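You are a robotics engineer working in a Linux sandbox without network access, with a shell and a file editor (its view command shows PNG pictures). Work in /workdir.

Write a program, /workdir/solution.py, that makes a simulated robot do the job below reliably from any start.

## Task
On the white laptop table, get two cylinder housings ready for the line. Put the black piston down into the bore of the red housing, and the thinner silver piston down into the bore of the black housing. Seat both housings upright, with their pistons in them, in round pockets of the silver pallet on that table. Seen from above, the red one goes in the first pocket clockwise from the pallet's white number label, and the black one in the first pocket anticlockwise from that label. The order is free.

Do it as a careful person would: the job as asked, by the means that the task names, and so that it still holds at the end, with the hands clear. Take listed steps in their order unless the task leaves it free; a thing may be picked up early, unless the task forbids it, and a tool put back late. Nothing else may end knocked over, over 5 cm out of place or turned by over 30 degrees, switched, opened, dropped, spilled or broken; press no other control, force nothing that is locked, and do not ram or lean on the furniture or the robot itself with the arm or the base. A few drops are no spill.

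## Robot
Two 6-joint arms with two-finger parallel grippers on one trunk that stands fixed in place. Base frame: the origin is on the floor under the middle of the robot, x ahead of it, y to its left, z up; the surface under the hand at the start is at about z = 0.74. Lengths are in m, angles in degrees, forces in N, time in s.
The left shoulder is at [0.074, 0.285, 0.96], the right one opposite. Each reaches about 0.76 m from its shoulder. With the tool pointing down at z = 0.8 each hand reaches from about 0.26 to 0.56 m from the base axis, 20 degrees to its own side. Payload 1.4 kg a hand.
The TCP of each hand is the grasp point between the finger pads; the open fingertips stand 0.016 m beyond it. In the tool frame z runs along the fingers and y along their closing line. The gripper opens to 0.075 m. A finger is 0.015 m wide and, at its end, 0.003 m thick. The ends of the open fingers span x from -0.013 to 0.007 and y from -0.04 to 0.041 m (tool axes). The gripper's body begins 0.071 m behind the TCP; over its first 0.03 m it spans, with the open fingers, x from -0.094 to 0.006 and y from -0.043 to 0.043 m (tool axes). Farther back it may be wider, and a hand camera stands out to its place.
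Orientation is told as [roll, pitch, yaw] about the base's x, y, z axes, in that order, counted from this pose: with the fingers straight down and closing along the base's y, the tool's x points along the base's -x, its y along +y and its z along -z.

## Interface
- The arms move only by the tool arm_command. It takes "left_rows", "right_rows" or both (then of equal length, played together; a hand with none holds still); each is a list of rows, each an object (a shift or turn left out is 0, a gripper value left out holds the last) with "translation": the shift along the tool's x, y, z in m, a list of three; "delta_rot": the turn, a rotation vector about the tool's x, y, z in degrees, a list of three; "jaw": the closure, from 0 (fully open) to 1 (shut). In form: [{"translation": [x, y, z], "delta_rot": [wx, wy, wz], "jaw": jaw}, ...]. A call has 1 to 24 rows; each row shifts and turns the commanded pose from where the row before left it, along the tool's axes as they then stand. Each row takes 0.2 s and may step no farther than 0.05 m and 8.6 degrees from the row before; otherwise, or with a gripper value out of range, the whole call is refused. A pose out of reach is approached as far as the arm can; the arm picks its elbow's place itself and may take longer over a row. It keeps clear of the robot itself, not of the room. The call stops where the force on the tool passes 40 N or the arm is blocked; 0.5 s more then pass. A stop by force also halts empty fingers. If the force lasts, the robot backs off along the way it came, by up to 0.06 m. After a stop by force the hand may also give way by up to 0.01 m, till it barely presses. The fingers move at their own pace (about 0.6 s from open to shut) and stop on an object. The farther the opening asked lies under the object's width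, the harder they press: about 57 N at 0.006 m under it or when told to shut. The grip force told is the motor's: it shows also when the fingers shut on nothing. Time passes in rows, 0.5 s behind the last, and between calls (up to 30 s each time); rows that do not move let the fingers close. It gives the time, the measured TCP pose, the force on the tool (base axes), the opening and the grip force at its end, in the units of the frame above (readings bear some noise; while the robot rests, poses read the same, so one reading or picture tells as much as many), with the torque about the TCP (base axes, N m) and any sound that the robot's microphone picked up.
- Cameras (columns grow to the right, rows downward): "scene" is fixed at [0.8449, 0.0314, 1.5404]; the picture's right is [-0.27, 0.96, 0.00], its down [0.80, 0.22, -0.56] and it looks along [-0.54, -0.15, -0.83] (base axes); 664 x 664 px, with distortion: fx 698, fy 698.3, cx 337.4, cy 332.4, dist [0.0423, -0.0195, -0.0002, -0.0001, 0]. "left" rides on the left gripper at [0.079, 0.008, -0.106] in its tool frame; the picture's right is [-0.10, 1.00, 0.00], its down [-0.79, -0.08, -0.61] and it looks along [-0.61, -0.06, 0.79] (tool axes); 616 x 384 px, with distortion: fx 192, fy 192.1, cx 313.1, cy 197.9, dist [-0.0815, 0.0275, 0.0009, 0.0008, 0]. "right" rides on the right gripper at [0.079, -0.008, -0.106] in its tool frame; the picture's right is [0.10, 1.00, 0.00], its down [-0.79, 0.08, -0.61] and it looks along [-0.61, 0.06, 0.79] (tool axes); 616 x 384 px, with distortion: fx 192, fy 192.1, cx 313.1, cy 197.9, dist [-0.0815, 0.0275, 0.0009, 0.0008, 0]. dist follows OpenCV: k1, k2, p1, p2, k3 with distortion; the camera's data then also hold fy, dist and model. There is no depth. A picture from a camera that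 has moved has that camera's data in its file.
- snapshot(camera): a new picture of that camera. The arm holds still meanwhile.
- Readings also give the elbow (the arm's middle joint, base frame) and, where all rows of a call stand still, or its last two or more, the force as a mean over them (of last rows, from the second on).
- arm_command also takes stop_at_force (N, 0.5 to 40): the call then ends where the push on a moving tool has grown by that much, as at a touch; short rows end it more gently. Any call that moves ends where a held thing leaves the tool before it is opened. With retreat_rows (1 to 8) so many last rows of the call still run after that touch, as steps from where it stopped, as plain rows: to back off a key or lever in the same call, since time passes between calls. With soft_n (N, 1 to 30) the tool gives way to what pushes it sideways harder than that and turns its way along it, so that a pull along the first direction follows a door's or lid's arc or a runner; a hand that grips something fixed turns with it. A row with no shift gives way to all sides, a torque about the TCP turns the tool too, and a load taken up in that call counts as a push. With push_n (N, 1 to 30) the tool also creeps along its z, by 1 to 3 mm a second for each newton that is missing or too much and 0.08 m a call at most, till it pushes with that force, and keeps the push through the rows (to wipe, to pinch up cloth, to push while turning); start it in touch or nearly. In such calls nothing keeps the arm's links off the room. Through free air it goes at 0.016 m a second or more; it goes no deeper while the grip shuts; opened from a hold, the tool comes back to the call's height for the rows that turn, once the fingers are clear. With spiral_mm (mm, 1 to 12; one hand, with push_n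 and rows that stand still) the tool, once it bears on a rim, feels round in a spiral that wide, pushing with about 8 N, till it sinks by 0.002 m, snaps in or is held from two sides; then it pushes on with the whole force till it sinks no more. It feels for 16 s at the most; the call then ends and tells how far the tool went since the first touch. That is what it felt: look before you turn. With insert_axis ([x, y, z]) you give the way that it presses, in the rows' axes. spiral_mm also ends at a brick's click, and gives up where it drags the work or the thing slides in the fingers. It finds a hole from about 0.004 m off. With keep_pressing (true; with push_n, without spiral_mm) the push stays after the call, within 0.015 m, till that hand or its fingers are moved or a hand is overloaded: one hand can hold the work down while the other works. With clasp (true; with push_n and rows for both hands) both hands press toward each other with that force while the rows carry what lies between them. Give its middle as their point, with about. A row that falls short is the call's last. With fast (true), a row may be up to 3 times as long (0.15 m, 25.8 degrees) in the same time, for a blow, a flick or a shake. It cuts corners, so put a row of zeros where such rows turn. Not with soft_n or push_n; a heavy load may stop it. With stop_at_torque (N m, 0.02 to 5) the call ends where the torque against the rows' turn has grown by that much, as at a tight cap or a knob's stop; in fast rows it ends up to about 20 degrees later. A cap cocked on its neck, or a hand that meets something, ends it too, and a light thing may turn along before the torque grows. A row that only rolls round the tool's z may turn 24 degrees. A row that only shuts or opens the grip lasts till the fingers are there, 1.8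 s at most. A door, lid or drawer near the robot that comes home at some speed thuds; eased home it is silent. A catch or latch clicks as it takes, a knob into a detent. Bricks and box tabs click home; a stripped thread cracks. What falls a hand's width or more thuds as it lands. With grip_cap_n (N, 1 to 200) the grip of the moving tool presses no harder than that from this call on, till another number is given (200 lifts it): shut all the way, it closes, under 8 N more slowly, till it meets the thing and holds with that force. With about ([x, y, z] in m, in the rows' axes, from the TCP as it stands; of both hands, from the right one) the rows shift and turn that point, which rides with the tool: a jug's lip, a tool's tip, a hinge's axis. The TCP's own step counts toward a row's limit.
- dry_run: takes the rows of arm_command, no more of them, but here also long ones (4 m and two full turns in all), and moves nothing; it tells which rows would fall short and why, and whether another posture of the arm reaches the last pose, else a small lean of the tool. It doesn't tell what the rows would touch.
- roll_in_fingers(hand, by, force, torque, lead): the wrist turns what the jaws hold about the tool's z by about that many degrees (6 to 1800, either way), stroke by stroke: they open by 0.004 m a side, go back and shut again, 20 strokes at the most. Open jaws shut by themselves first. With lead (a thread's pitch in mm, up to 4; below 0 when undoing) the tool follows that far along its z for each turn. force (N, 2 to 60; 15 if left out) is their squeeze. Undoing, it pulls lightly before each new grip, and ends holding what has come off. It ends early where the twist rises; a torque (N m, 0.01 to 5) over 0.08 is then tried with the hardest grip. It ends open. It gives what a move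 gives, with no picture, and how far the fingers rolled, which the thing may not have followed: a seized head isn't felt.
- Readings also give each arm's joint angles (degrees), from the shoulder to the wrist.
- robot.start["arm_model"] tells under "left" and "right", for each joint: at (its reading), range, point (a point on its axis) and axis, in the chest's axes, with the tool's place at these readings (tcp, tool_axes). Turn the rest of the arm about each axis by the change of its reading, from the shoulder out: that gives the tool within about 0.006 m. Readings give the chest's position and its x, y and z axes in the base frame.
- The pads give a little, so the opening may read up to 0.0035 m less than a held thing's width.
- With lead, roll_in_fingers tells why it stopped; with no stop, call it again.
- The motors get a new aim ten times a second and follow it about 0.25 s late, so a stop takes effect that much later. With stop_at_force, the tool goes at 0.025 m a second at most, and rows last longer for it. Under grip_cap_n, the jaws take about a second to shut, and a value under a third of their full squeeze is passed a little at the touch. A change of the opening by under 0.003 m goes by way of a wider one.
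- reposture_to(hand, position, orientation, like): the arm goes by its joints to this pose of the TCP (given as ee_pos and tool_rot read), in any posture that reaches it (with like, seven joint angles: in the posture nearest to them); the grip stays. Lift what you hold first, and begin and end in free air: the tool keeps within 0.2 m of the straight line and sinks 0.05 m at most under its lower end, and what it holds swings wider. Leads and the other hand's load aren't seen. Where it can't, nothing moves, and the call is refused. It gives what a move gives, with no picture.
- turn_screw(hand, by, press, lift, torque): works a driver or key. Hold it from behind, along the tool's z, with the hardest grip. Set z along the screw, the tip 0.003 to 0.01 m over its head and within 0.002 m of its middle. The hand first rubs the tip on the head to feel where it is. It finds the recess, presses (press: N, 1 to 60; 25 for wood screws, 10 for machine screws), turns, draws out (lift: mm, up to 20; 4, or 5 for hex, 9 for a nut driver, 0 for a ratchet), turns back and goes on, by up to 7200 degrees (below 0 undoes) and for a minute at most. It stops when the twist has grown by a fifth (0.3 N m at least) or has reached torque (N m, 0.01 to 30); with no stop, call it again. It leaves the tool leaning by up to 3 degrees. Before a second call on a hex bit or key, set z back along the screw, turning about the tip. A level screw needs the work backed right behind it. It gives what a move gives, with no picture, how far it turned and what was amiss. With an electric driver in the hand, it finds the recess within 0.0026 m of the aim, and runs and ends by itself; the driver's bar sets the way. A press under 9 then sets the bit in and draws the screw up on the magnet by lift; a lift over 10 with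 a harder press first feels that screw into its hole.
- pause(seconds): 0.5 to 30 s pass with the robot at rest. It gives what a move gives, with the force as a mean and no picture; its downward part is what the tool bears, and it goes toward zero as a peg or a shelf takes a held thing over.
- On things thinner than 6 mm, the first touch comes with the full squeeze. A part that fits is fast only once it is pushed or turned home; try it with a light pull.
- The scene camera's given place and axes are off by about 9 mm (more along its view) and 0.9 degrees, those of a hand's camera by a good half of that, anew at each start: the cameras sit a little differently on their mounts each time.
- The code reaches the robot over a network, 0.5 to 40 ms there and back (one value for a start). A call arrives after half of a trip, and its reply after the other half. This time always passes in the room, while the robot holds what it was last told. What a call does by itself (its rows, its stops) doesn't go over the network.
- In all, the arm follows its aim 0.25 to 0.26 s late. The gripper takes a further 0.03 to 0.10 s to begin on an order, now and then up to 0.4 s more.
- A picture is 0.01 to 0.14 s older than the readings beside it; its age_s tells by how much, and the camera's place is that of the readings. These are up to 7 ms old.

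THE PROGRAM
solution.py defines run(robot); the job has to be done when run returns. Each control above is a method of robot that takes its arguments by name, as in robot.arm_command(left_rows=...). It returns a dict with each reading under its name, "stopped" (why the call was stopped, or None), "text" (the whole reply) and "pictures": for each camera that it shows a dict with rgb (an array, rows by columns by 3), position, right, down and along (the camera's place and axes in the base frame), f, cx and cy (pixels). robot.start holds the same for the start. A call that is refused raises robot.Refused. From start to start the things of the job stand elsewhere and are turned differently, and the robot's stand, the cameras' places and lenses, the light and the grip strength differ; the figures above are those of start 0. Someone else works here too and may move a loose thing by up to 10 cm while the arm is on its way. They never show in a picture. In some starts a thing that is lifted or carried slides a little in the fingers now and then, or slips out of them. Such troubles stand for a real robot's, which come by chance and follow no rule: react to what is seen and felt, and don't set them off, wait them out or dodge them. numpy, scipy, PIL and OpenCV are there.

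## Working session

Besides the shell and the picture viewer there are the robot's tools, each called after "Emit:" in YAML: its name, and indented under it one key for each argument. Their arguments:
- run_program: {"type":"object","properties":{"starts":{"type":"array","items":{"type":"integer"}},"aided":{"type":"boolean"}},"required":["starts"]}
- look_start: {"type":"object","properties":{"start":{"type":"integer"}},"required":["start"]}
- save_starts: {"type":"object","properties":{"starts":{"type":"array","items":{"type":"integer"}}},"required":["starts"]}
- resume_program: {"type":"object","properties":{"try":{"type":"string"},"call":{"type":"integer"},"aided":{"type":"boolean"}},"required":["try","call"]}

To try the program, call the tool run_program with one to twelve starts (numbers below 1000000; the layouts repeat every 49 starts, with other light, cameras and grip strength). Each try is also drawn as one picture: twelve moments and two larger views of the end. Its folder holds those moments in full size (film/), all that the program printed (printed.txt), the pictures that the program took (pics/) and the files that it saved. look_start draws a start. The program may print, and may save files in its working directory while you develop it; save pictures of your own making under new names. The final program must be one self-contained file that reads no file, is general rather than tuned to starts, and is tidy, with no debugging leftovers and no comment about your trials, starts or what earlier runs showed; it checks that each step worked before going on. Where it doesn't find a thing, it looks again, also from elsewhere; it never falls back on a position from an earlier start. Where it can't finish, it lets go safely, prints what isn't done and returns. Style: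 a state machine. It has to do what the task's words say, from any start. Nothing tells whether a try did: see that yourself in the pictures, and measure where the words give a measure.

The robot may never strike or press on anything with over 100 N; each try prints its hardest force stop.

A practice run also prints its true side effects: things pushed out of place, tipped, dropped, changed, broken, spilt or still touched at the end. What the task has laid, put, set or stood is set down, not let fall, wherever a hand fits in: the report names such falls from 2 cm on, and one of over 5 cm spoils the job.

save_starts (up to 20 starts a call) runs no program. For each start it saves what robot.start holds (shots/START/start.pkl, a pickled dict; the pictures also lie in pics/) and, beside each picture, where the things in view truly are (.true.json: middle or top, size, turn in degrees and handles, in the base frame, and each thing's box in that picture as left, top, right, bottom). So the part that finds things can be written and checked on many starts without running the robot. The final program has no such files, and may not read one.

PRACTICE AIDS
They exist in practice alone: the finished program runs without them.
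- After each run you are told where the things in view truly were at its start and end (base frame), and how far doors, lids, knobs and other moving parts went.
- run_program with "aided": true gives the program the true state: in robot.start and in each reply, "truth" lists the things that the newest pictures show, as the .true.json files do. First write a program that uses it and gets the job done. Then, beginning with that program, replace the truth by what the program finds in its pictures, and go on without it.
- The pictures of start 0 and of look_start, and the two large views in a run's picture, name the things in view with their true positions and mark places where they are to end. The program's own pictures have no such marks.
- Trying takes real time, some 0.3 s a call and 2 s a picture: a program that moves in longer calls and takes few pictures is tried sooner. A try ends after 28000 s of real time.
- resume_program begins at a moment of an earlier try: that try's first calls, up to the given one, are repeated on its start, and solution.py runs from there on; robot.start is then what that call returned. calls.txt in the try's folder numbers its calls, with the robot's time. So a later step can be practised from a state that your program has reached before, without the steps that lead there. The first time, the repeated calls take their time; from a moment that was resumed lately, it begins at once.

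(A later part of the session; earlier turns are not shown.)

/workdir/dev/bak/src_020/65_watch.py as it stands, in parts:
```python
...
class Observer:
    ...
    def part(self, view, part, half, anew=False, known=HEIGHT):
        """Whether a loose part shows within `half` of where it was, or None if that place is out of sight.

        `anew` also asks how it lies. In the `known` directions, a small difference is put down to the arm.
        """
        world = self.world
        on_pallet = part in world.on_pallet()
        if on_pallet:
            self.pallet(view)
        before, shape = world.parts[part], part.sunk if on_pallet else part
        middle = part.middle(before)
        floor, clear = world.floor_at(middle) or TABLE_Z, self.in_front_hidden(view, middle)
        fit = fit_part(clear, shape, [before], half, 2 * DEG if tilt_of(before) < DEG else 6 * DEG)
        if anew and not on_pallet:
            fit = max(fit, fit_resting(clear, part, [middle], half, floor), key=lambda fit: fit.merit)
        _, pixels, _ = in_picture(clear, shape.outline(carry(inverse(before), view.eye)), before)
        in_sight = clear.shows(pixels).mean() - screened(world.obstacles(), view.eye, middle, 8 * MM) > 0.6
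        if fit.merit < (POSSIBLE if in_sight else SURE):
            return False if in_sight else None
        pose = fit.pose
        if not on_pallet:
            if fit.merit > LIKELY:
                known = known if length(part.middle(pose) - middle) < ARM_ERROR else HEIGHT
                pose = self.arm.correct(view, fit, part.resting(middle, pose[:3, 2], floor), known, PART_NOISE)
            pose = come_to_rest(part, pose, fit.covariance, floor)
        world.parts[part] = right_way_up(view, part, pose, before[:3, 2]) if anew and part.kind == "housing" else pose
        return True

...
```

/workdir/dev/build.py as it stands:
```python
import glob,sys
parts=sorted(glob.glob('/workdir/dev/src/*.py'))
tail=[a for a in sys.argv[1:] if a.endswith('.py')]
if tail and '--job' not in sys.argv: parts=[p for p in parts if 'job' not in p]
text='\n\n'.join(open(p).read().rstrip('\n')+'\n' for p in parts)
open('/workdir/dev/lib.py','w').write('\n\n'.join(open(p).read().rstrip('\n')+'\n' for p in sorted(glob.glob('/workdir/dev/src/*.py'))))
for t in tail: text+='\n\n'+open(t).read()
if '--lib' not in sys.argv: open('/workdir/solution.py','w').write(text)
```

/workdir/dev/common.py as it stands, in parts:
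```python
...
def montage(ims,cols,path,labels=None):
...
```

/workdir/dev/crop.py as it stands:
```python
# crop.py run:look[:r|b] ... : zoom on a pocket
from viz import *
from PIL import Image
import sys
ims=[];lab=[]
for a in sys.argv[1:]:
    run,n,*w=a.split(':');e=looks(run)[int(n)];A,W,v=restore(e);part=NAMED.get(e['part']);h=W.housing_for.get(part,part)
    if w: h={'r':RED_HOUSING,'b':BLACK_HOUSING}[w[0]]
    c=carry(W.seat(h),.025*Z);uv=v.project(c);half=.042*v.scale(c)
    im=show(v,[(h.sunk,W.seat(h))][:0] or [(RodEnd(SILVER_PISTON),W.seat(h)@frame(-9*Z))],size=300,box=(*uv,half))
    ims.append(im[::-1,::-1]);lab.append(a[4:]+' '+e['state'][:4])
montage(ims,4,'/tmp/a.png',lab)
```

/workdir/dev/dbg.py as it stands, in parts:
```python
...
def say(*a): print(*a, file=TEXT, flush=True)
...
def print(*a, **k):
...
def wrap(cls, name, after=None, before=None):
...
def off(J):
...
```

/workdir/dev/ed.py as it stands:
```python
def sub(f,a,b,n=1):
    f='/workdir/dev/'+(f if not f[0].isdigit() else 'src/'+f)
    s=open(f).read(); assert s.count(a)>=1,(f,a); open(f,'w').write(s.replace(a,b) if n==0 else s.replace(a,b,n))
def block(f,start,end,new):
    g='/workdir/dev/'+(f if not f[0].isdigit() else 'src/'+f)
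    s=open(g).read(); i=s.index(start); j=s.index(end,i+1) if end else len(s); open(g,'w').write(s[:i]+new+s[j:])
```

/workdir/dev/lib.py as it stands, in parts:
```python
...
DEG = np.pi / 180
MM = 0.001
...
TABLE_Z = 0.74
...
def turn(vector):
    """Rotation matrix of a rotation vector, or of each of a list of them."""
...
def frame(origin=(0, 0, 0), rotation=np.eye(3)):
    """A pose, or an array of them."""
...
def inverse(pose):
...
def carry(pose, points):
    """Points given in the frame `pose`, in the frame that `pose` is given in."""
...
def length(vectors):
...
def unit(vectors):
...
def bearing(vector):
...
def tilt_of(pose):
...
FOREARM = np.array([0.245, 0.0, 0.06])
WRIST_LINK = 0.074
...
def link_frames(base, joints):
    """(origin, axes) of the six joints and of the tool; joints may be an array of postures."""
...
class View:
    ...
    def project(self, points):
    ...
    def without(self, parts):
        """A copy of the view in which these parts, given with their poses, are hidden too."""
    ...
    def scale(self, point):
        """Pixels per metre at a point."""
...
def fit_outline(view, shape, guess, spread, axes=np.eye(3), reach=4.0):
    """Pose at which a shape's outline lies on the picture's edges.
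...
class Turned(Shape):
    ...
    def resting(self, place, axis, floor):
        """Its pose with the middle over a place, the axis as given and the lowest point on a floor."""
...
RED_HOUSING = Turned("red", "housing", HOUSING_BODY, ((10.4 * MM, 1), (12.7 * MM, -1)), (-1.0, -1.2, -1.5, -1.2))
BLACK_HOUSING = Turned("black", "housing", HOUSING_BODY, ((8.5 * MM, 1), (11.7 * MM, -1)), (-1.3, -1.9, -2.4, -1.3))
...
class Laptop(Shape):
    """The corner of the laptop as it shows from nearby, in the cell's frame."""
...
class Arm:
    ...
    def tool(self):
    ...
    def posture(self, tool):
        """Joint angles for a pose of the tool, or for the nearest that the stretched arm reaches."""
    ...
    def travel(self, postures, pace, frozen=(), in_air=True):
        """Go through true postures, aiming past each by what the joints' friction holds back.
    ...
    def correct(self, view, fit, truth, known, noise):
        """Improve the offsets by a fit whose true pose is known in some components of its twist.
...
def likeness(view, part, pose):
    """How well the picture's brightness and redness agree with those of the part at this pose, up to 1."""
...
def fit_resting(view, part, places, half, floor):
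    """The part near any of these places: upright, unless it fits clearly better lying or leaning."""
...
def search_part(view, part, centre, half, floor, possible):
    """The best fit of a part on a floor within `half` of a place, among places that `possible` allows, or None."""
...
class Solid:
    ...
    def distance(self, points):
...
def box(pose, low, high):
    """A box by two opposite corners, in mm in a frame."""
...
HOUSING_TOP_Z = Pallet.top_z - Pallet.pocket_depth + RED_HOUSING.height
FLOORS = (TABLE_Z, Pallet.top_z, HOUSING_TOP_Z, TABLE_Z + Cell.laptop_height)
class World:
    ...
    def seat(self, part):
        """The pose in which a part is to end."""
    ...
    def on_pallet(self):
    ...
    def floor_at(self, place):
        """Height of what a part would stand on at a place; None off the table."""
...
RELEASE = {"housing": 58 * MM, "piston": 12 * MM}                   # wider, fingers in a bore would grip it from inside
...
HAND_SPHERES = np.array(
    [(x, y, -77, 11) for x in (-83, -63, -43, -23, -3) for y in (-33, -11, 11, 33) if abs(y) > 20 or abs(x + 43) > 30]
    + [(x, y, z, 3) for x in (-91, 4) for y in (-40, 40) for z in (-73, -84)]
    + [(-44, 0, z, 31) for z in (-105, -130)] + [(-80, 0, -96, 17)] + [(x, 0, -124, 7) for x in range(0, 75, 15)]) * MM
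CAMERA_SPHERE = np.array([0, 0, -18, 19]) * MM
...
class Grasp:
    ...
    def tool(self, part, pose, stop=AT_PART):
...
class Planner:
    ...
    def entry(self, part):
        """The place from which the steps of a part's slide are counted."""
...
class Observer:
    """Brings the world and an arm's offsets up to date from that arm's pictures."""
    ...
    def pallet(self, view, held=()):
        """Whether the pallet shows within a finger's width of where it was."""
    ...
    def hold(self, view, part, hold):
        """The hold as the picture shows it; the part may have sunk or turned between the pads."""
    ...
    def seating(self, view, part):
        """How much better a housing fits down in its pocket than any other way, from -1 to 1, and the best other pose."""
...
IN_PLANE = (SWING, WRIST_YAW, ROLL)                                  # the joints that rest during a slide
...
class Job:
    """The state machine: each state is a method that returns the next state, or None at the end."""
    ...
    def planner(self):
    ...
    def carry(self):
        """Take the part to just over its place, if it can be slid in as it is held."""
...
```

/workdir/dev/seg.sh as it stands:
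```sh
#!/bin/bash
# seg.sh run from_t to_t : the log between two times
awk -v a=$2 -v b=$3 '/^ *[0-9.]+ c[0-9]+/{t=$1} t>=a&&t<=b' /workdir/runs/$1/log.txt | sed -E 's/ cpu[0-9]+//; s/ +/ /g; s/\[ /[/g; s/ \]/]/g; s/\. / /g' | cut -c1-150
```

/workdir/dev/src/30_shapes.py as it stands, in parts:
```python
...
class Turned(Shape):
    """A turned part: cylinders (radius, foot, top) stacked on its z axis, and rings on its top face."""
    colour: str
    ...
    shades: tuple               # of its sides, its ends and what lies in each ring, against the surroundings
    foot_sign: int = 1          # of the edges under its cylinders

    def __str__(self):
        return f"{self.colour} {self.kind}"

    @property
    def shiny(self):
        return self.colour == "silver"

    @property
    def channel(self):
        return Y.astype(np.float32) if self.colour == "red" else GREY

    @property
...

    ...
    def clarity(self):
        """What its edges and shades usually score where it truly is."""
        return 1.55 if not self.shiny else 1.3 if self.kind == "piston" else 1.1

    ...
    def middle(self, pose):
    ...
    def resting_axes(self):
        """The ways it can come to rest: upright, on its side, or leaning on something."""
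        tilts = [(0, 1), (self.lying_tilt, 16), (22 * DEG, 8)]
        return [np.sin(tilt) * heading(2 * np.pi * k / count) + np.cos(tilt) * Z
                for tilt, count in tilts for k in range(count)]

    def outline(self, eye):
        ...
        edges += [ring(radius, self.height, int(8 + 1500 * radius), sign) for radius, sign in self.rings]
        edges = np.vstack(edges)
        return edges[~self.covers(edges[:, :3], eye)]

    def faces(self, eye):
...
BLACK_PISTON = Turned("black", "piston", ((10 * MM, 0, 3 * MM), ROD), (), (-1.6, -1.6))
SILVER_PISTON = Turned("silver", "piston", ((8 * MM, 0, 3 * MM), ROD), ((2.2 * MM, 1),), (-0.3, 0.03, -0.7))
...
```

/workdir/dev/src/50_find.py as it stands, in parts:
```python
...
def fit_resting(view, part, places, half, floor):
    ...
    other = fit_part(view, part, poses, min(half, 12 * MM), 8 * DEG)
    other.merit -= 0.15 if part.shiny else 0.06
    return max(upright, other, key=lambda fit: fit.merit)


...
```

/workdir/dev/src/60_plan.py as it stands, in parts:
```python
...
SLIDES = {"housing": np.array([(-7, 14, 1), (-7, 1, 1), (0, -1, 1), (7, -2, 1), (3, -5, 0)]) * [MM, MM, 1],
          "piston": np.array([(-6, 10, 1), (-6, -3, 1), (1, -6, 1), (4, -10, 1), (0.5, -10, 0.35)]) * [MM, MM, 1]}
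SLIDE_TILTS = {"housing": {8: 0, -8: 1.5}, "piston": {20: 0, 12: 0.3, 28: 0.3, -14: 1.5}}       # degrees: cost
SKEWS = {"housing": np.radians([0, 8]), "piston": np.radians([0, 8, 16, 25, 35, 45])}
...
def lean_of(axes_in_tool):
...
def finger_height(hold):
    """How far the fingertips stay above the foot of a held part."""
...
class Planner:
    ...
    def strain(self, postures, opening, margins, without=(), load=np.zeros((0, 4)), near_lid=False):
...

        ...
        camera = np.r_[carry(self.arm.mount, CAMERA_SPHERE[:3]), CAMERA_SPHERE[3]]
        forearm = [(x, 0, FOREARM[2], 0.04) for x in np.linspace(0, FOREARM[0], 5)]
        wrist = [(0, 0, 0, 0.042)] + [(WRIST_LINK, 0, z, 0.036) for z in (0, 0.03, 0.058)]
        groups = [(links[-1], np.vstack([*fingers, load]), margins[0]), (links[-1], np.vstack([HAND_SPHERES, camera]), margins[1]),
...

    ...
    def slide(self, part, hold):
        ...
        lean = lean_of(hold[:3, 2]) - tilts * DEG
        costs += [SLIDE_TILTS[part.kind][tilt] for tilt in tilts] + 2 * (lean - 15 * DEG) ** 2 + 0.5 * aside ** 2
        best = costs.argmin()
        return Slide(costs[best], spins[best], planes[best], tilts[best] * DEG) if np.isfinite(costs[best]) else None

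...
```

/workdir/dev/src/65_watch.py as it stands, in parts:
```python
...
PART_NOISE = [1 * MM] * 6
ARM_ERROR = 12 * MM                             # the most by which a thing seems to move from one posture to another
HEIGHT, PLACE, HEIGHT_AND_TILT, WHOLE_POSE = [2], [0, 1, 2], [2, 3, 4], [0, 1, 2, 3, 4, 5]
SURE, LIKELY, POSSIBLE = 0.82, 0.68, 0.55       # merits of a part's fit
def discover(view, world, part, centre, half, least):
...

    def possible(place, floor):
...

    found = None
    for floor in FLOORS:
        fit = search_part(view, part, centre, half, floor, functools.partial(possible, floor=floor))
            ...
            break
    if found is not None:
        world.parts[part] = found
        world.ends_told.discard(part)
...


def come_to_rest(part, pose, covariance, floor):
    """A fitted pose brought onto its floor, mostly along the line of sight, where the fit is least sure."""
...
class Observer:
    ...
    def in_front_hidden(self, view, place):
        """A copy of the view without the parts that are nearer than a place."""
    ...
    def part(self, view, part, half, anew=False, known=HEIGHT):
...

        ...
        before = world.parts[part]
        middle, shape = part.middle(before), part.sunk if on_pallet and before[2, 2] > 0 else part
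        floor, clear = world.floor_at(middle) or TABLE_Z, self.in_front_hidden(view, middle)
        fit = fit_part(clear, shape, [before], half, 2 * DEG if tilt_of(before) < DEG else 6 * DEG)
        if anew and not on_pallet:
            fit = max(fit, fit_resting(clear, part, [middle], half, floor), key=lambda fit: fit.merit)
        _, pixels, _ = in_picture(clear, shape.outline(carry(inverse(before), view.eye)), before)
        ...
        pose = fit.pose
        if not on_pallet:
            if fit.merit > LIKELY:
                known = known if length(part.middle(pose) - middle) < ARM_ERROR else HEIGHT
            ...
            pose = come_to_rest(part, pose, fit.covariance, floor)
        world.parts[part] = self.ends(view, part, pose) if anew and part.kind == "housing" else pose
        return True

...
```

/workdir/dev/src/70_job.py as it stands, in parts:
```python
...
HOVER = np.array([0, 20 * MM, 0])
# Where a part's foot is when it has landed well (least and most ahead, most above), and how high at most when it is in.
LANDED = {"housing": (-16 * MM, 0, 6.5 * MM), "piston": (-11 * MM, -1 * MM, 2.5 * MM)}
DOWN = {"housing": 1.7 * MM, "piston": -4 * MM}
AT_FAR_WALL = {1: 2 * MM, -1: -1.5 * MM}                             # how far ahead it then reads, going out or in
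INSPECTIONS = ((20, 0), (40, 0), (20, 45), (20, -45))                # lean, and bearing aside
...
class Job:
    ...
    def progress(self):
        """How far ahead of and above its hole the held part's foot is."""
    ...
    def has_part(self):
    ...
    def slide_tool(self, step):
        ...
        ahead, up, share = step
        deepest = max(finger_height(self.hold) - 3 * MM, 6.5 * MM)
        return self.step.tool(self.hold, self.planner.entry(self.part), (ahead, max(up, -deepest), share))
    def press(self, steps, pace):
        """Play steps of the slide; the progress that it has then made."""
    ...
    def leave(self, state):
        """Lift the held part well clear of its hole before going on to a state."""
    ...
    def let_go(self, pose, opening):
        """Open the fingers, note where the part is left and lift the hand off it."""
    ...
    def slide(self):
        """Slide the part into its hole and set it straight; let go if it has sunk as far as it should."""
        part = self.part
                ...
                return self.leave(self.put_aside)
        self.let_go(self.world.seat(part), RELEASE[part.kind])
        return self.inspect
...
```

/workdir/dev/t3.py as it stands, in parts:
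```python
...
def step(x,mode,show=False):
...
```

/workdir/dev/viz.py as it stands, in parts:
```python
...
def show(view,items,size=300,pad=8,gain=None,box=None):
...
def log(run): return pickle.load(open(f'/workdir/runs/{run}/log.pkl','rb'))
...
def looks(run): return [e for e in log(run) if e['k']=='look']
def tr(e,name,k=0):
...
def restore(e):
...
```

```bash
cd /workdir/dev; cat > h2.py <<'E'
from viz import *
L=log('021_start47');LK=[e for e in L if e['k']=='look']
A,W,v=restore(LK[71]);t=tr(LK[0],'laptop lid');ax=unit(np.array(t['axis']));piv=np.array(t['pivot'])
true_cell=frame([*(piv+.185*ax)[:2],.74],turn(bearing(ax)*Z))
print('cell err',carry(inverse(true_cell),W.cell[:3,3])/MM,(bearing(W.cell[:3,0])-bearing(ax))/DEG)
print('handle in lid',carry(inverse(true_cell@Laptop.lid),t['handles'][0])/MM)
lid=box(true_cell@Laptop.lid,(-370,-4,-4),(0,250,7))
def gaps(q):
    links=link_frames(A.base,q+A.offsets[:6])
    forearm=np.array([(x,0,FOREARM[2],0.04) for x in np.linspace(0,FOREARM[0],25)]);wrist=np.array([(0,0,0,.042)]+[(WRIST_LINK,0,z,.036) for z in(0,.03,.058)])
    cam=np.r_[carry(A.mount,CAMERA_SPHERE[:3]),CAMERA_SPHERE[3]][None]
    o=''
    for n,(og,axs),S in(('fore',links[2],forearm),('wrist',links[3],wrist),('hand',links[-1],HAND_SPHERES),('cam',links[-1],cam)):
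        g=lid.distance(og+S[:,:3]@axs.T)-S[:,3];k=g.argmin();o+=f' {n} {g[k]/MM:.0f}@{(S[k,:3]/MM).round()} '
    return o
on=False
for e in L:
    if e['k']=='look': on=69<=e['n']<=72 or 76<=e['n']<=77;n=e['n']
    if on and e['k']=='travel': print(n,e['state'],(e['q']/DEG).round(),round(e['short']),gaps(e['q']))
E
python h2.py
```

```text
cell err [-8.54  1.92  0.  ] 0.23359529951080749
handle in lid [-184.23  244.16    1.75]
69 approach [-15.  64.  49.  35.  -1.  37.] 1  fore 35@[245.   0.  60.]  wrist 33@[74.  0.  0.]  hand 59@[ -44.    0. -130.]  cam 62@[  88.   -6. -115.] 
69 approach [-14.  68.  49.  32.  -0.  37.] 3  fore 16@[225.   0.  60.]  wrist 16@[0. 0. 0.]  hand 75@[ -44.    0. -130.]  cam 76@[  88.   -6. -115.] 
70 approach [-13.  72.  46.  30.   1.  38.] 12  fore 10@[214.   0.  60.]  wrist 16@[0. 0. 0.]  hand 91@[ -44.    0. -130.]  cam 92@[  88.   -6. -115.] 
71 approach [-14.  69.  49.  32.   0.  38.] 15  fore 8@[225.   0.  60.]  wrist 11@[0. 0. 0.]  hand 80@[ -44.    0. -130.]  cam 78@[  88.   -6. -115.] 
71 approach [-15.  65.  49.  36.  -0.  37.] 2  fore 36@[245.   0.  60.]  wrist 33@[74.  0.  0.]  hand 59@[ -44.    0. -130.]  cam 62@[  88.   -6. -115.] 
71 search [20. 52. 62. 44. -0.  2.] 4  fore 277@[204.   0.  60.]  wrist 268@[74.  0.  0.]  hand 232@[  60.    0. -124.]  cam 199@[  88.   -6. -115.] 
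72 search [ 49.  10. 126.  27.   0.   2.] 7  fore 389@[245.   0.  60.]  wrist 359@[74.  0.  0.]  hand 299@[  4. -40. -73.]  cam 305@[  88.   -6. -115.] 
77 search [-6. 47. 77. 19. 12. 16.] 9  fore 89@[245.   0.  60.]  wrist 68@[74.  0.  0.]  hand 61@[  4. -40. -84.]  cam 48@[  88.   -6. -115.] 
```

```bash
cd /workdir/dev; ./seg.sh 021_start15 438 520 | grep -v "^ correct" | cut -c1-110 | head -36
```

```text
 438.9 c196 choose silver piston r w11.8 q[50 52 60 46 -1 -1.]
 438.9 c196 inspect black piston r w11.8 q[50 52 60 46 -1 -1.]
 look 46 right
 pallet True moved [2.1 0.9 -0.4]
 fit red housing x7 merit 0.56 sup 0.31 seen 1.00 ev 11 z 780.1 tilt 2.3
 seating -0.50 TRUE [-1 0 12.] t0
 look 47 right
 pallet True moved [-0.4 0.3 -0.1]
 fit red housing x7 merit 0.76 sup 0.54 seen 1.00 ev 32 z 775.0 tilt 0.1
 seating -0.24 TRUE [-1 0 12.] t0
 PRINT the red housing is not seated
 445.5 c200 choose black piston r w11.8 q[46 61 58 14 -1 -0.]
 464.9 c203 approach red housing l w12.4 q[30 -25 95 70 0 -0.]
 grasp cost 4.4 lean 15 skew -0 far [0 0.1 60.] at [489.7 172.5 775.] tilt 0
 look 48 left
 pallet True moved [-3 -2.6 0.4]
 fit red housing x1 merit 0.95 sup 0.75 seen 1.00 ev 48 z 775.6 tilt 0.5
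 part True moved [-5.2 -4.4 0.6] tilt 1
 look 49 left
 pallet True moved [0.5 0.5 -0.]
 fit red housing x1 merit 0.89 sup 0.65 seen 1.00 ev 40 z 775.7 tilt 0.2
 part True moved [0.7 0.3 0.1] tilt 0
 look 50 left
 pallet True moved [0.2 -0.8 -0.]
 fit red housing x1 merit 0.85 sup 0.58 seen 1.00 ev 34 z 776.1 tilt 1.0
 part True moved [0.4 -0.7 0.5] tilt 1
 478.6 c213 grip red housing l w58.2 q[-19 43 87 34 -1 1.]
 grasp error (tool) [0.2 -0.5 0.4]
 482.3 c216 lift red housing l w38.7 q[-19 43 86 34 -1 1.]
 look 51 left
 hold [3.3 -0.2 27.8] lean 14.1 change [-1.6 -0.2 0.6] -0.5 
 484.6 c219 carry red housing l w38.7 q[-19 38 79 47 -1 1.]
 486.3 c220 align red housing l w38.7 q[-19 47 69 56 -1 1.]
 look 52 left
 hold [2.9 -0.3 28.2] lean 13.8 change [-0.4 -0.1 0.4] -0.3 est [-3.9 0.9 49.3] t7 TRUE [-6 1 51.] t9
 pallet True moved [-0.3 -0.1 0.]
```

```bash
cd /workdir/dev; cat > h3.py <<'E'
from viz import *
import sys
ims=[]
for a in sys.argv[1:]:
    run,n,w=a.split(':');e=looks(run)[int(n)];A,W,v=restore(e);O=Observer(A,W);h={'r':RED_HOUSING,'b':BLACK_HOUSING}[w]
    clear=v.without(W.on_pallet().items());ok=O.pallet(v)
    f=fit_outline(v.without(W.on_pallet().items()),Pallet,W.pallet,[1e-5]*6,reach=2);print(ok,f.support,f.evidence,f.seen,O.seating(v,h)[0],likeness(v,h.sunk,W.seat(h)))
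    ims+= [show(v,[(Pallet,W.pallet),(h.sunk,W.seat(h))],size=500)[::-1,::-1]]
montage(ims,2,'/tmp/a.png')
E
python h3.py 021_start15:46:r 021_start15:47:r
```

```text
True 0.5748693690724779 69.72570264748087 0.4189189189189189 -0.5 0.6135611365335731
True 0.5949462098459766 74.64483366088956 0.42567567567567566 -0.24444549741401425 0.6244132041414019
```

View /tmp/a.png

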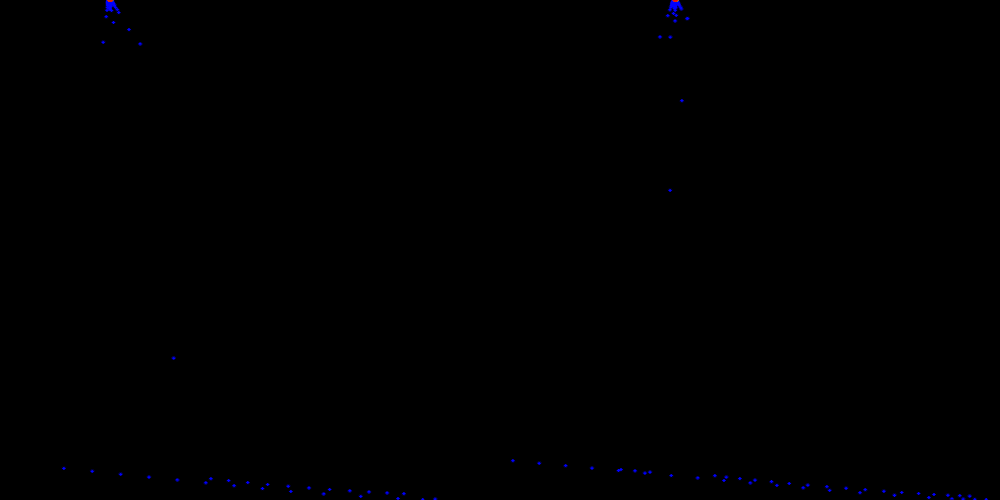

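```bash
cd /workdir/dev; sed -i 's/,size=500)/,size=560,box=(308,230,170))/' h3.py; python h3.py 021_start15:46:r 021_start15:47:r >/dev/null
```

```text
(no output)
```

View /tmp/a.png

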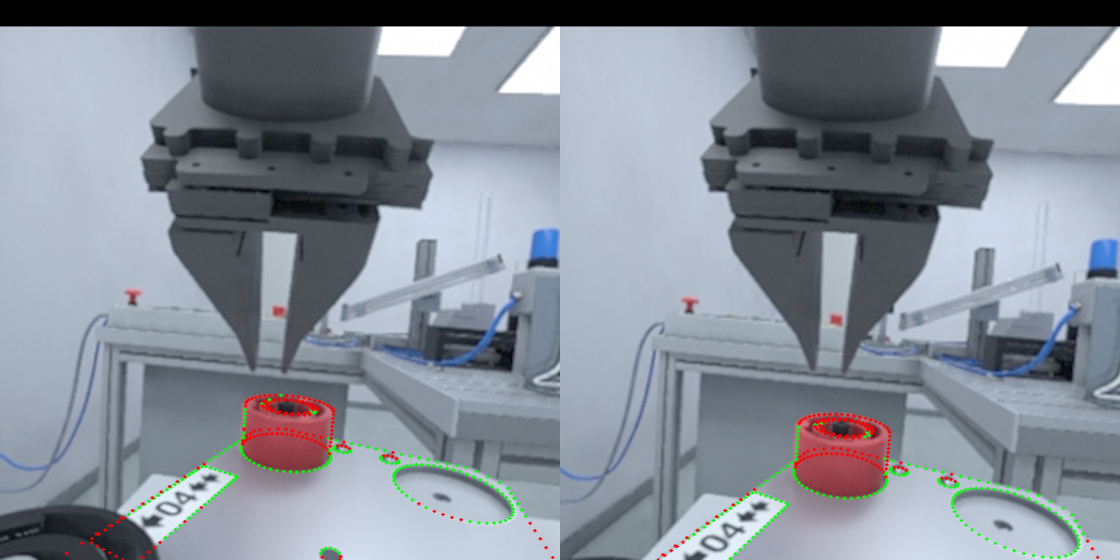

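```bash
cd /workdir/dev; cat > /tmp/e.py <<'E'
from ed import *
sub('60_plan.py','{8: 0, -8: 1.5}','{8: 0, -8: 8}')
sub('60_plan.py','''+ 2 * (lean - 15 * DEG) ** 2 + 0.5 * aside ** 2
''','''+ 2 * (lean - 15 * DEG) ** 2 + 0.5 * aside ** 2
        costs += (min(lean_of(hold[:3, 2]) / DEG + 8, 0) / 6) ** 2      # the camera would look along the part's axis
''')
sub('60_plan.py','FOREARM[2], 0.04) for x','FOREARM[2], 0.048) for x')
sub('60_plan.py','[(0, 0, 0, 0.042)]','[(0, 0, 0, 0.046)]')
sub('70_job.py','''# Where a part's foot is when it has landed well (least and most ahead, most above), and how high at most when it is in.
''','''# Where a part's foot is when it has landed well: least and most ahead, most above.
''')
sub('70_job.py','''DOWN = {"housing": 1.7 * MM, "piston": -4 * MM}
''','''IN_BORE = -4 * MM                                                    # how far a piston's foot must sink from there
''')
sub('70_job.py','max(finger_height(self.hold) - 3 * MM, 6.5 * MM)','max(finger_height(self.hold) - 2 * MM, 7.5 * MM)')
block('70_job.py','''        """Slide the part into its hole''','''        self.let_go(self.world.seat(part)''','''        """Slide the part into its hole, set it straight and let go; of a piston, only if it has sunk into the bore."""
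        part = self.part
        *_, middle, far_wall, home = SLIDES[part.kind]
        inside = IN_BORE + np.clip(self.progress[1], -3 * MM, 0)
        for farther in np.outer([0, 4 * MM, 8 * MM], X):
            ahead, above = self.press([far_wall + farther] if farther.any() else [middle, far_wall], 0.06)
            if above < inside or ahead > AT_FAR_WALL[np.sign(self.step.tilt)]:
                break
        lowest = min(above, self.press([home + farther], 0.2)[1])
        if not self.has_part():
            return self.recover
        if part.kind == "piston" and lowest > inside:
            return self.leave(self.align if self.visits["slide", part] % 3 else self.put_aside)
''')
E
PYTHONPATH=.:$PYTHONPATH python /tmp/e.py && python build.py --lib && python crop.py 021_start47:40 021_start47:41 021_start47:43 021_start47:45 && grep -A12 "361.* search" ../runs/021_start47/log.txt | head -12
```

```text
 361.6 c183 search silver piston r w12.4 q[53. 46. 72. 52. 10. 44.] cpu172
    look 44 right
    discover silver piston False False False
 361.6 c184 search silver piston r w12.4 q[53. 46. 72. 52. 10. 44.] cpu179
    look 45 right
    discover silver piston False False False
 373.9 c186 search silver piston r w12.4 q[54. 41. 67. 63. -0.  2.] cpu185
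    look 46 scene
      search silver piston floor 0.740 merit 0.52 sup 0.17 [ 760.4 -129.   740.8] 3
    discover silver piston False False False
 388.4 c189 search silver piston r w12.4 q[-29. -26.  95.  70.   1.   1.] cpu195
    look 47 right
```

View /tmp/a.png

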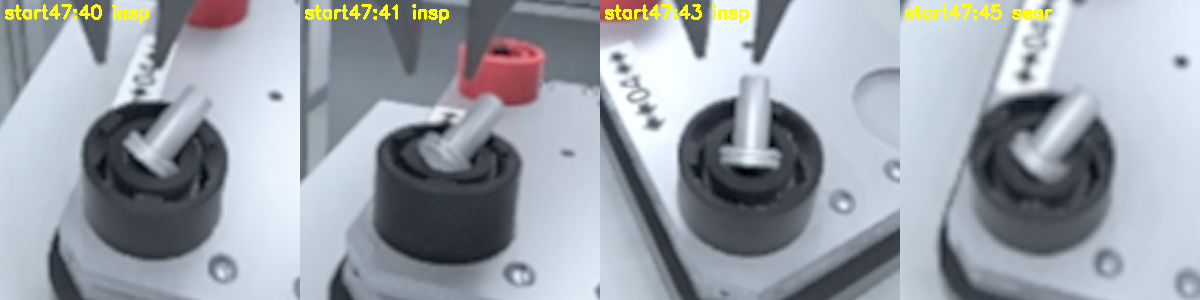

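```bash
cd /workdir/dev; cat > /tmp/e.py <<'E'
from ed import *
sub('30_shapes.py','''    foot_sign: int = 1          # of the edges under its cylinders
''','''    foot_sign: int = 1          # of the edges under its cylinders
    tilts: tuple = (22,)        # in degrees, at which it may lean on something
''')
sub('30_shapes.py','''    @property
    def radius(self):''','''    @property
    def perched(self):
        """A piston as it shows on top of its housing: it may lean far, and a shiny one is bright against the black."""
        shape = replace(self, tilts=(15, 35, 55, 75))
        return replace(shape, colour="bright", rings=(), shades=(1.0, 1.0)) if self.shiny else shape

    @property
    def radius(self):''')
sub('30_shapes.py','''        tilts = [(0, 1), (self.lying_tilt, 16), (22 * DEG, 8)]
''','''        tilts = [(0, 1), (self.lying_tilt, 16)] + [(tilt * DEG, 8 if tilt < 30 else 14) for tilt in self.tilts]
''')
sub('30_shapes.py','''        edges = np.vstack(edges)
        return edges[~self.covers''','''        edges = np.vstack(edges)
        edges[:, 9] *= -1 if self.colour == "bright" else 1
        return edges[~self.covers''')
sub('30_shapes.py','''return 1.55 if not self.shiny else 1.3 if self.kind == "piston" else 1.1''','''return {"bright": 1.2, "silver": 1.3 if self.kind == "piston" else 1.1}.get(self.colour, 1.55)''')
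block('65_watch.py','''    found = None
''','''    if found is not None:
        world.parts''','''    found, housing = None, world.housing_for.get(part)
    for floor in FLOORS:
        if floor != HOUSING_TOP_Z:
            fit = search_part(view, part, centre, half, floor, functools.partial(possible, floor=floor))
        elif housing in world.placed:
            fit = fit_resting(view, part.perched, [world.seat(housing)[:3, 3]], 16 * MM, floor - 2 * MM)
        else:
            continue
        if fit and fit.merit > least and possible(part.middle(fit.pose), floor):
            found, least = come_to_rest(part, fit.pose, fit.covariance, floor), fit.merit + 0.05
        if found is not None and least > 0.95:
            break
''')
sub('65_watch.py','''        middle, shape = part.middle(before), part.sunk if on_pallet and before[2, 2] > 0 else part
        floor, clear = world.floor_at(middle) or TABLE_Z, self.in_front_hidden(view, middle)
''','''        middle = part.middle(before)
        floor, clear = world.floor_at(middle) or TABLE_Z, self.in_front_hidden(view, middle)
        shape = part.perched if floor == HOUSING_TOP_Z else part.sunk if on_pallet and before[2, 2] > 0 else part
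''')
E
PYTHONPATH=.:$PYTHONPATH python /tmp/e.py && python build.py --lib && cat > h4.py <<'E'
from viz import *
import sys
ims=[]
for a in sys.argv[1:]:
    run,n,w=a.split(':');e=looks(run)[int(n)];A,W,v=restore(e);O=Observer(A,W);p={'b':BLACK_PISTON,'s':SILVER_PISTON}[w];h=W.housing_for[p];O.pallet(v)
    f=fit_resting(v,p.perched,[W.seat(h)[:3,3]],16*MM,HOUSING_TOP_Z-2*MM);q=come_to_rest(p,f.pose,f.covariance,HOUSING_TOP_Z)
    print(a,f'merit {f.merit:.2f} sup {f.support:.2f} like {likeness(v,p.perched,f.pose):.2f} tilt {tilt_of(f.pose)/DEG:.0f}',(p.middle(f.pose)-W.seat(h)[:3,3])/MM,(p.middle(q)-W.seat(h)[:3,3])/MM)
    c=carry(W.seat(h),.03*Z);ims.append(show(v,[(p.perched,f.pose)],size=240,box=(*v.project(c),.03*v.scale(c)))[::-1,::-1])
montage(ims,5,'/tmp/a.png')
E
python h4.py 021_start47:40:s 021_start47:41:s 021_start47:43:s 021_start47:45:s 020_start47:36:s 020_start47:28:b 018_start42:61:s 018_start42:14:s 020_start6:21:b 020_start7:19:s
```

```text
021_start47:40:s merit 0.83 sup 0.53 like 0.54 tilt 54 [ 3.37 -3.45 35.73] [ 2.15 -5.11 38.56]
021_start47:41:s merit 0.62 sup 0.36 like 0.46 tilt 108 [ 7.07  3.74 26.26] [ 4.42  0.08 32.55]
021_start47:43:s merit 0.84 sup 0.54 like 0.54 tilt 56 [ 0.15  0.26 38.04] [ 0.02  0.24 38.34]
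021_start47:45:s merit 0.86 sup 0.47 like 0.64 tilt 55 [ 5.42 -0.75 32.84] [ 3.79 -3.15 38.46]
020_start47:36:s merit 0.87 sup 0.54 like 0.57 tilt 100 [ 8.72 15.64 23.74] [ 5.96 11.64 31.36]
020_start47:28:b merit 0.47 sup 0.38 like 0.43 tilt 54 [-11.05 -15.11  38.54] [-11.63 -15.99  40.13]
018_start42:61:s merit 0.80 sup 0.34 like 0.70 tilt 88 [20.95  1.53 30.28] [17.6  -1.02 33.35]
018_start42:14:s merit 0.69 sup 0.30 like 0.60 tilt 106 [32.23 15.5  29.04] [28.18 12.39 32.08]
020_start6:21:b merit 0.43 sup 0.38 like 0.39 tilt 113 [-1.74 -2.35 30.91] [-3.05 -3.09 33.38]
020_start7:19:s merit 0.49 sup 0.19 like 0.48 tilt 80 [ 8.86  5.36 33.24] [ 7.    3.48 34.89]
```

View /tmp/a.png

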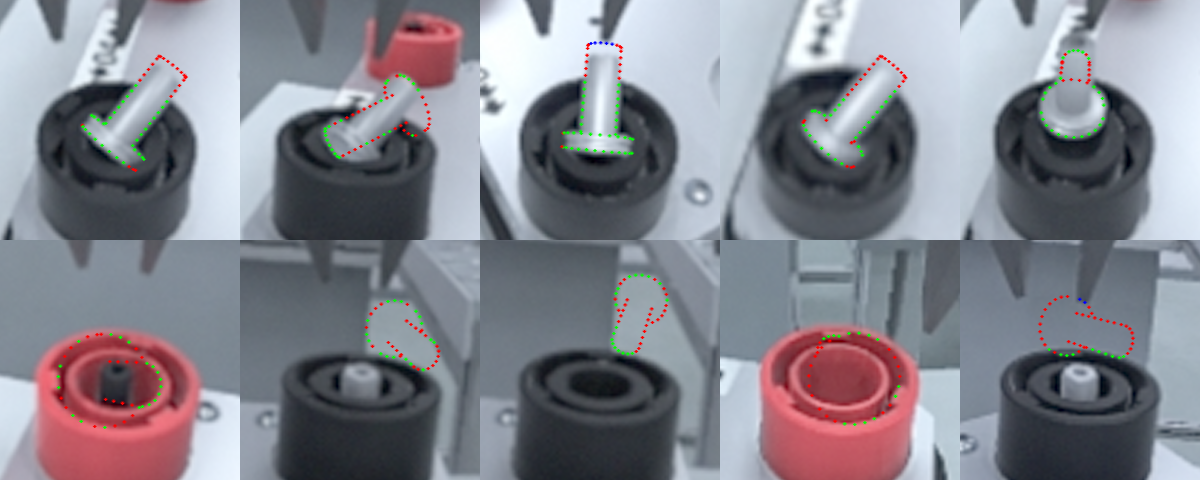

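```bash
cd /workdir/dev; cat > /tmp/e.py <<'E'
from ed import *
sub('50_find.py','other.merit -= 0.15 if part.shiny else 0.06','other.merit -= 0.06 if part.colour in ("red", "black") else 0.15')
sub('30_shapes.py','"bright": 1.2','"bright": 1.1')
E
PYTHONPATH=.:$PYTHONPATH python /tmp/e.py && python build.py --lib && python h4.py 021_start47:40:s 021_start47:43:s 021_start47:45:s 020_start47:36:s
cat > force.py <<'E'
# ---- forced faults (development only): spoil the first slide of each piston
FORCED = set()
_slide = Job.slide
def slide(J):
    if J.part.kind != 'piston' or J.part in FORCED: return _slide(J)
    FORCED.add(J.part); mode = int(abs(J.world.pallet[0, 3]) * 1e6) % 3
    if J.part == BLACK_PISTON and mode < 2:
        say('    FORCED deep')
        *_, middle, far_wall, home = SLIDES['piston']
        J.press([middle, far_wall], .06); J.press([home], .2)
        J.arm.travel([J.arm.posture(J.step.tool(J.hold, J.planner.entry(J.part), (0, -finger_height(J.hold) - 7 * MM, .35)))], .1, IN_PLANE, in_air=False)
        say('    deep', off(J), finger_height(J.hold) / MM)
    else:
        say('    FORCED rim', mode)
        J.press([np.array([(-6, -3, 0), (-2.5, -3, 1), (-9, -3, .5)][mode]) * [MM, MM, 1]], .1)
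    J.let_go(J.world.seat(J.part), RELEASE['piston'])
    return J.inspect
Job.slide = slide
wrap(Arm, 'set_opening', lambda r, b, A, o: o == RELEASE['piston'] and say(f'    opened to {A.width/MM:.1f}'))
E
cat dbg.py force.py > dbgf.py; python build.py dbgf.py --job; python g6.py 17 42 43 46 47 5 38 2>&1 | tail -14
```

```text
021_start47:40:s merit 0.82 sup 0.53 like 0.54 tilt 54 [ 3.37 -3.45 35.73] [ 2.15 -5.11 38.56]
021_start47:43:s merit 0.83 sup 0.54 like 0.54 tilt 56 [ 0.15  0.26 38.04] [ 0.02  0.24 38.34]
021_start47:45:s merit 0.85 sup 0.47 like 0.64 tilt 55 [ 5.42 -0.75 32.84] [ 3.79 -3.15 38.46]
020_start47:36:s merit 0.86 sup 0.54 like 0.57 tilt 100 [ 8.72 15.64 23.74] [ 5.96 11.64 31.36]
  none
  c6.2 skew -13 lean -26 pt [ 2. 11.] gaps [ 3.  8. 30.] 3 q [ -4  66  62  70  24 -25] fing:lid blind [1. 1. 0.] far [107.   0.  42.] Se 6
  c6.0 skew -13 lean -24 pt [ 3. 10.] gaps [ 2. 15. 41.] 2 q [ -4  64  64  67  23 -25] fing:lid blind [1. 1. 0.] far [114.  -8.  51.] Se 6
   3 32 s
5 [-31. -41.   0.]
  none
  c1461.3 skew -45 lean 1 pt [-3. 11.] gaps [-7. -6. 23.] -10 q [-4 60 75 42 45 -4] fing:lid blind [1. 1. 1.] far [67. 14. 62.] Sl 1
  c1307.7 skew -49 lean 1 pt [ 3. 12.] gaps [-6. -5. 35.] -10 q [ -3  56  85  27  48 -14] fing:lid blind [1. 1. 1.] far [ 71. -13.  52.] Sl 1
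   1 27 s
38 [-37. -59.   0.]
  none
  c403.5 skew -64 lean 24 pt [ 3. 12.] gaps [-4.  2. 33.] -4 q [  3  92  30  -7  18 -70] fing:sh body:sh blind [1.  0.8 0.2] far [81.  7. 67.] Sl 2
  c915.6 skew 53 lean 55 pt [-6. 11.] gaps [-3. -5. 34.] -5 q [ -2  83  50 -22  19  66] fing:lid blind [0.7 0.7 0. ] far [ 70. -33.  60.] Sl 0
   0 14 s
```

```bash
cd /workdir/dev; cat > /tmp/e.py <<'E'
from ed import *
sub('65_watch.py','''        shape = part.perched if floor == HOUSING_TOP_Z else part.sunk if on_pallet and before[2, 2] > 0 else part
''','''        may_be_sunk = on_pallet and part.kind == "housing" and before[2, 2] > 0.7
        shape = part.sunk if may_be_sunk else part.perched if floor == HOUSING_TOP_Z else part
''')
sub('65_watch.py','''        if anew and not on_pallet:
            fit = max(fit, fit_resting(clear, part, [middle]''','''        if anew and not may_be_sunk:
            fit = max(fit, fit_resting(clear, shape, [middle]''')
block('65_watch.py','''        if not on_pallet:
            if fit.merit > LIKELY''','''        world.parts[part] = self.ends''','''        if fit.merit > LIKELY and not on_pallet:
            known = known if length(part.middle(pose) - middle) < ARM_ERROR else HEIGHT
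            pose = self.arm.correct(view, fit, part.resting(middle, pose[:3, 2], floor), known, PART_NOISE)
        if not may_be_sunk:
            pose = come_to_rest(part, pose, fit.covariance, floor)
''')
E
PYTHONPATH=.:$PYTHONPATH python /tmp/e.py && python build.py --lib && python build.py dbgf.py --job; cp -r src bak/src_022
```

```text
(no output)
```

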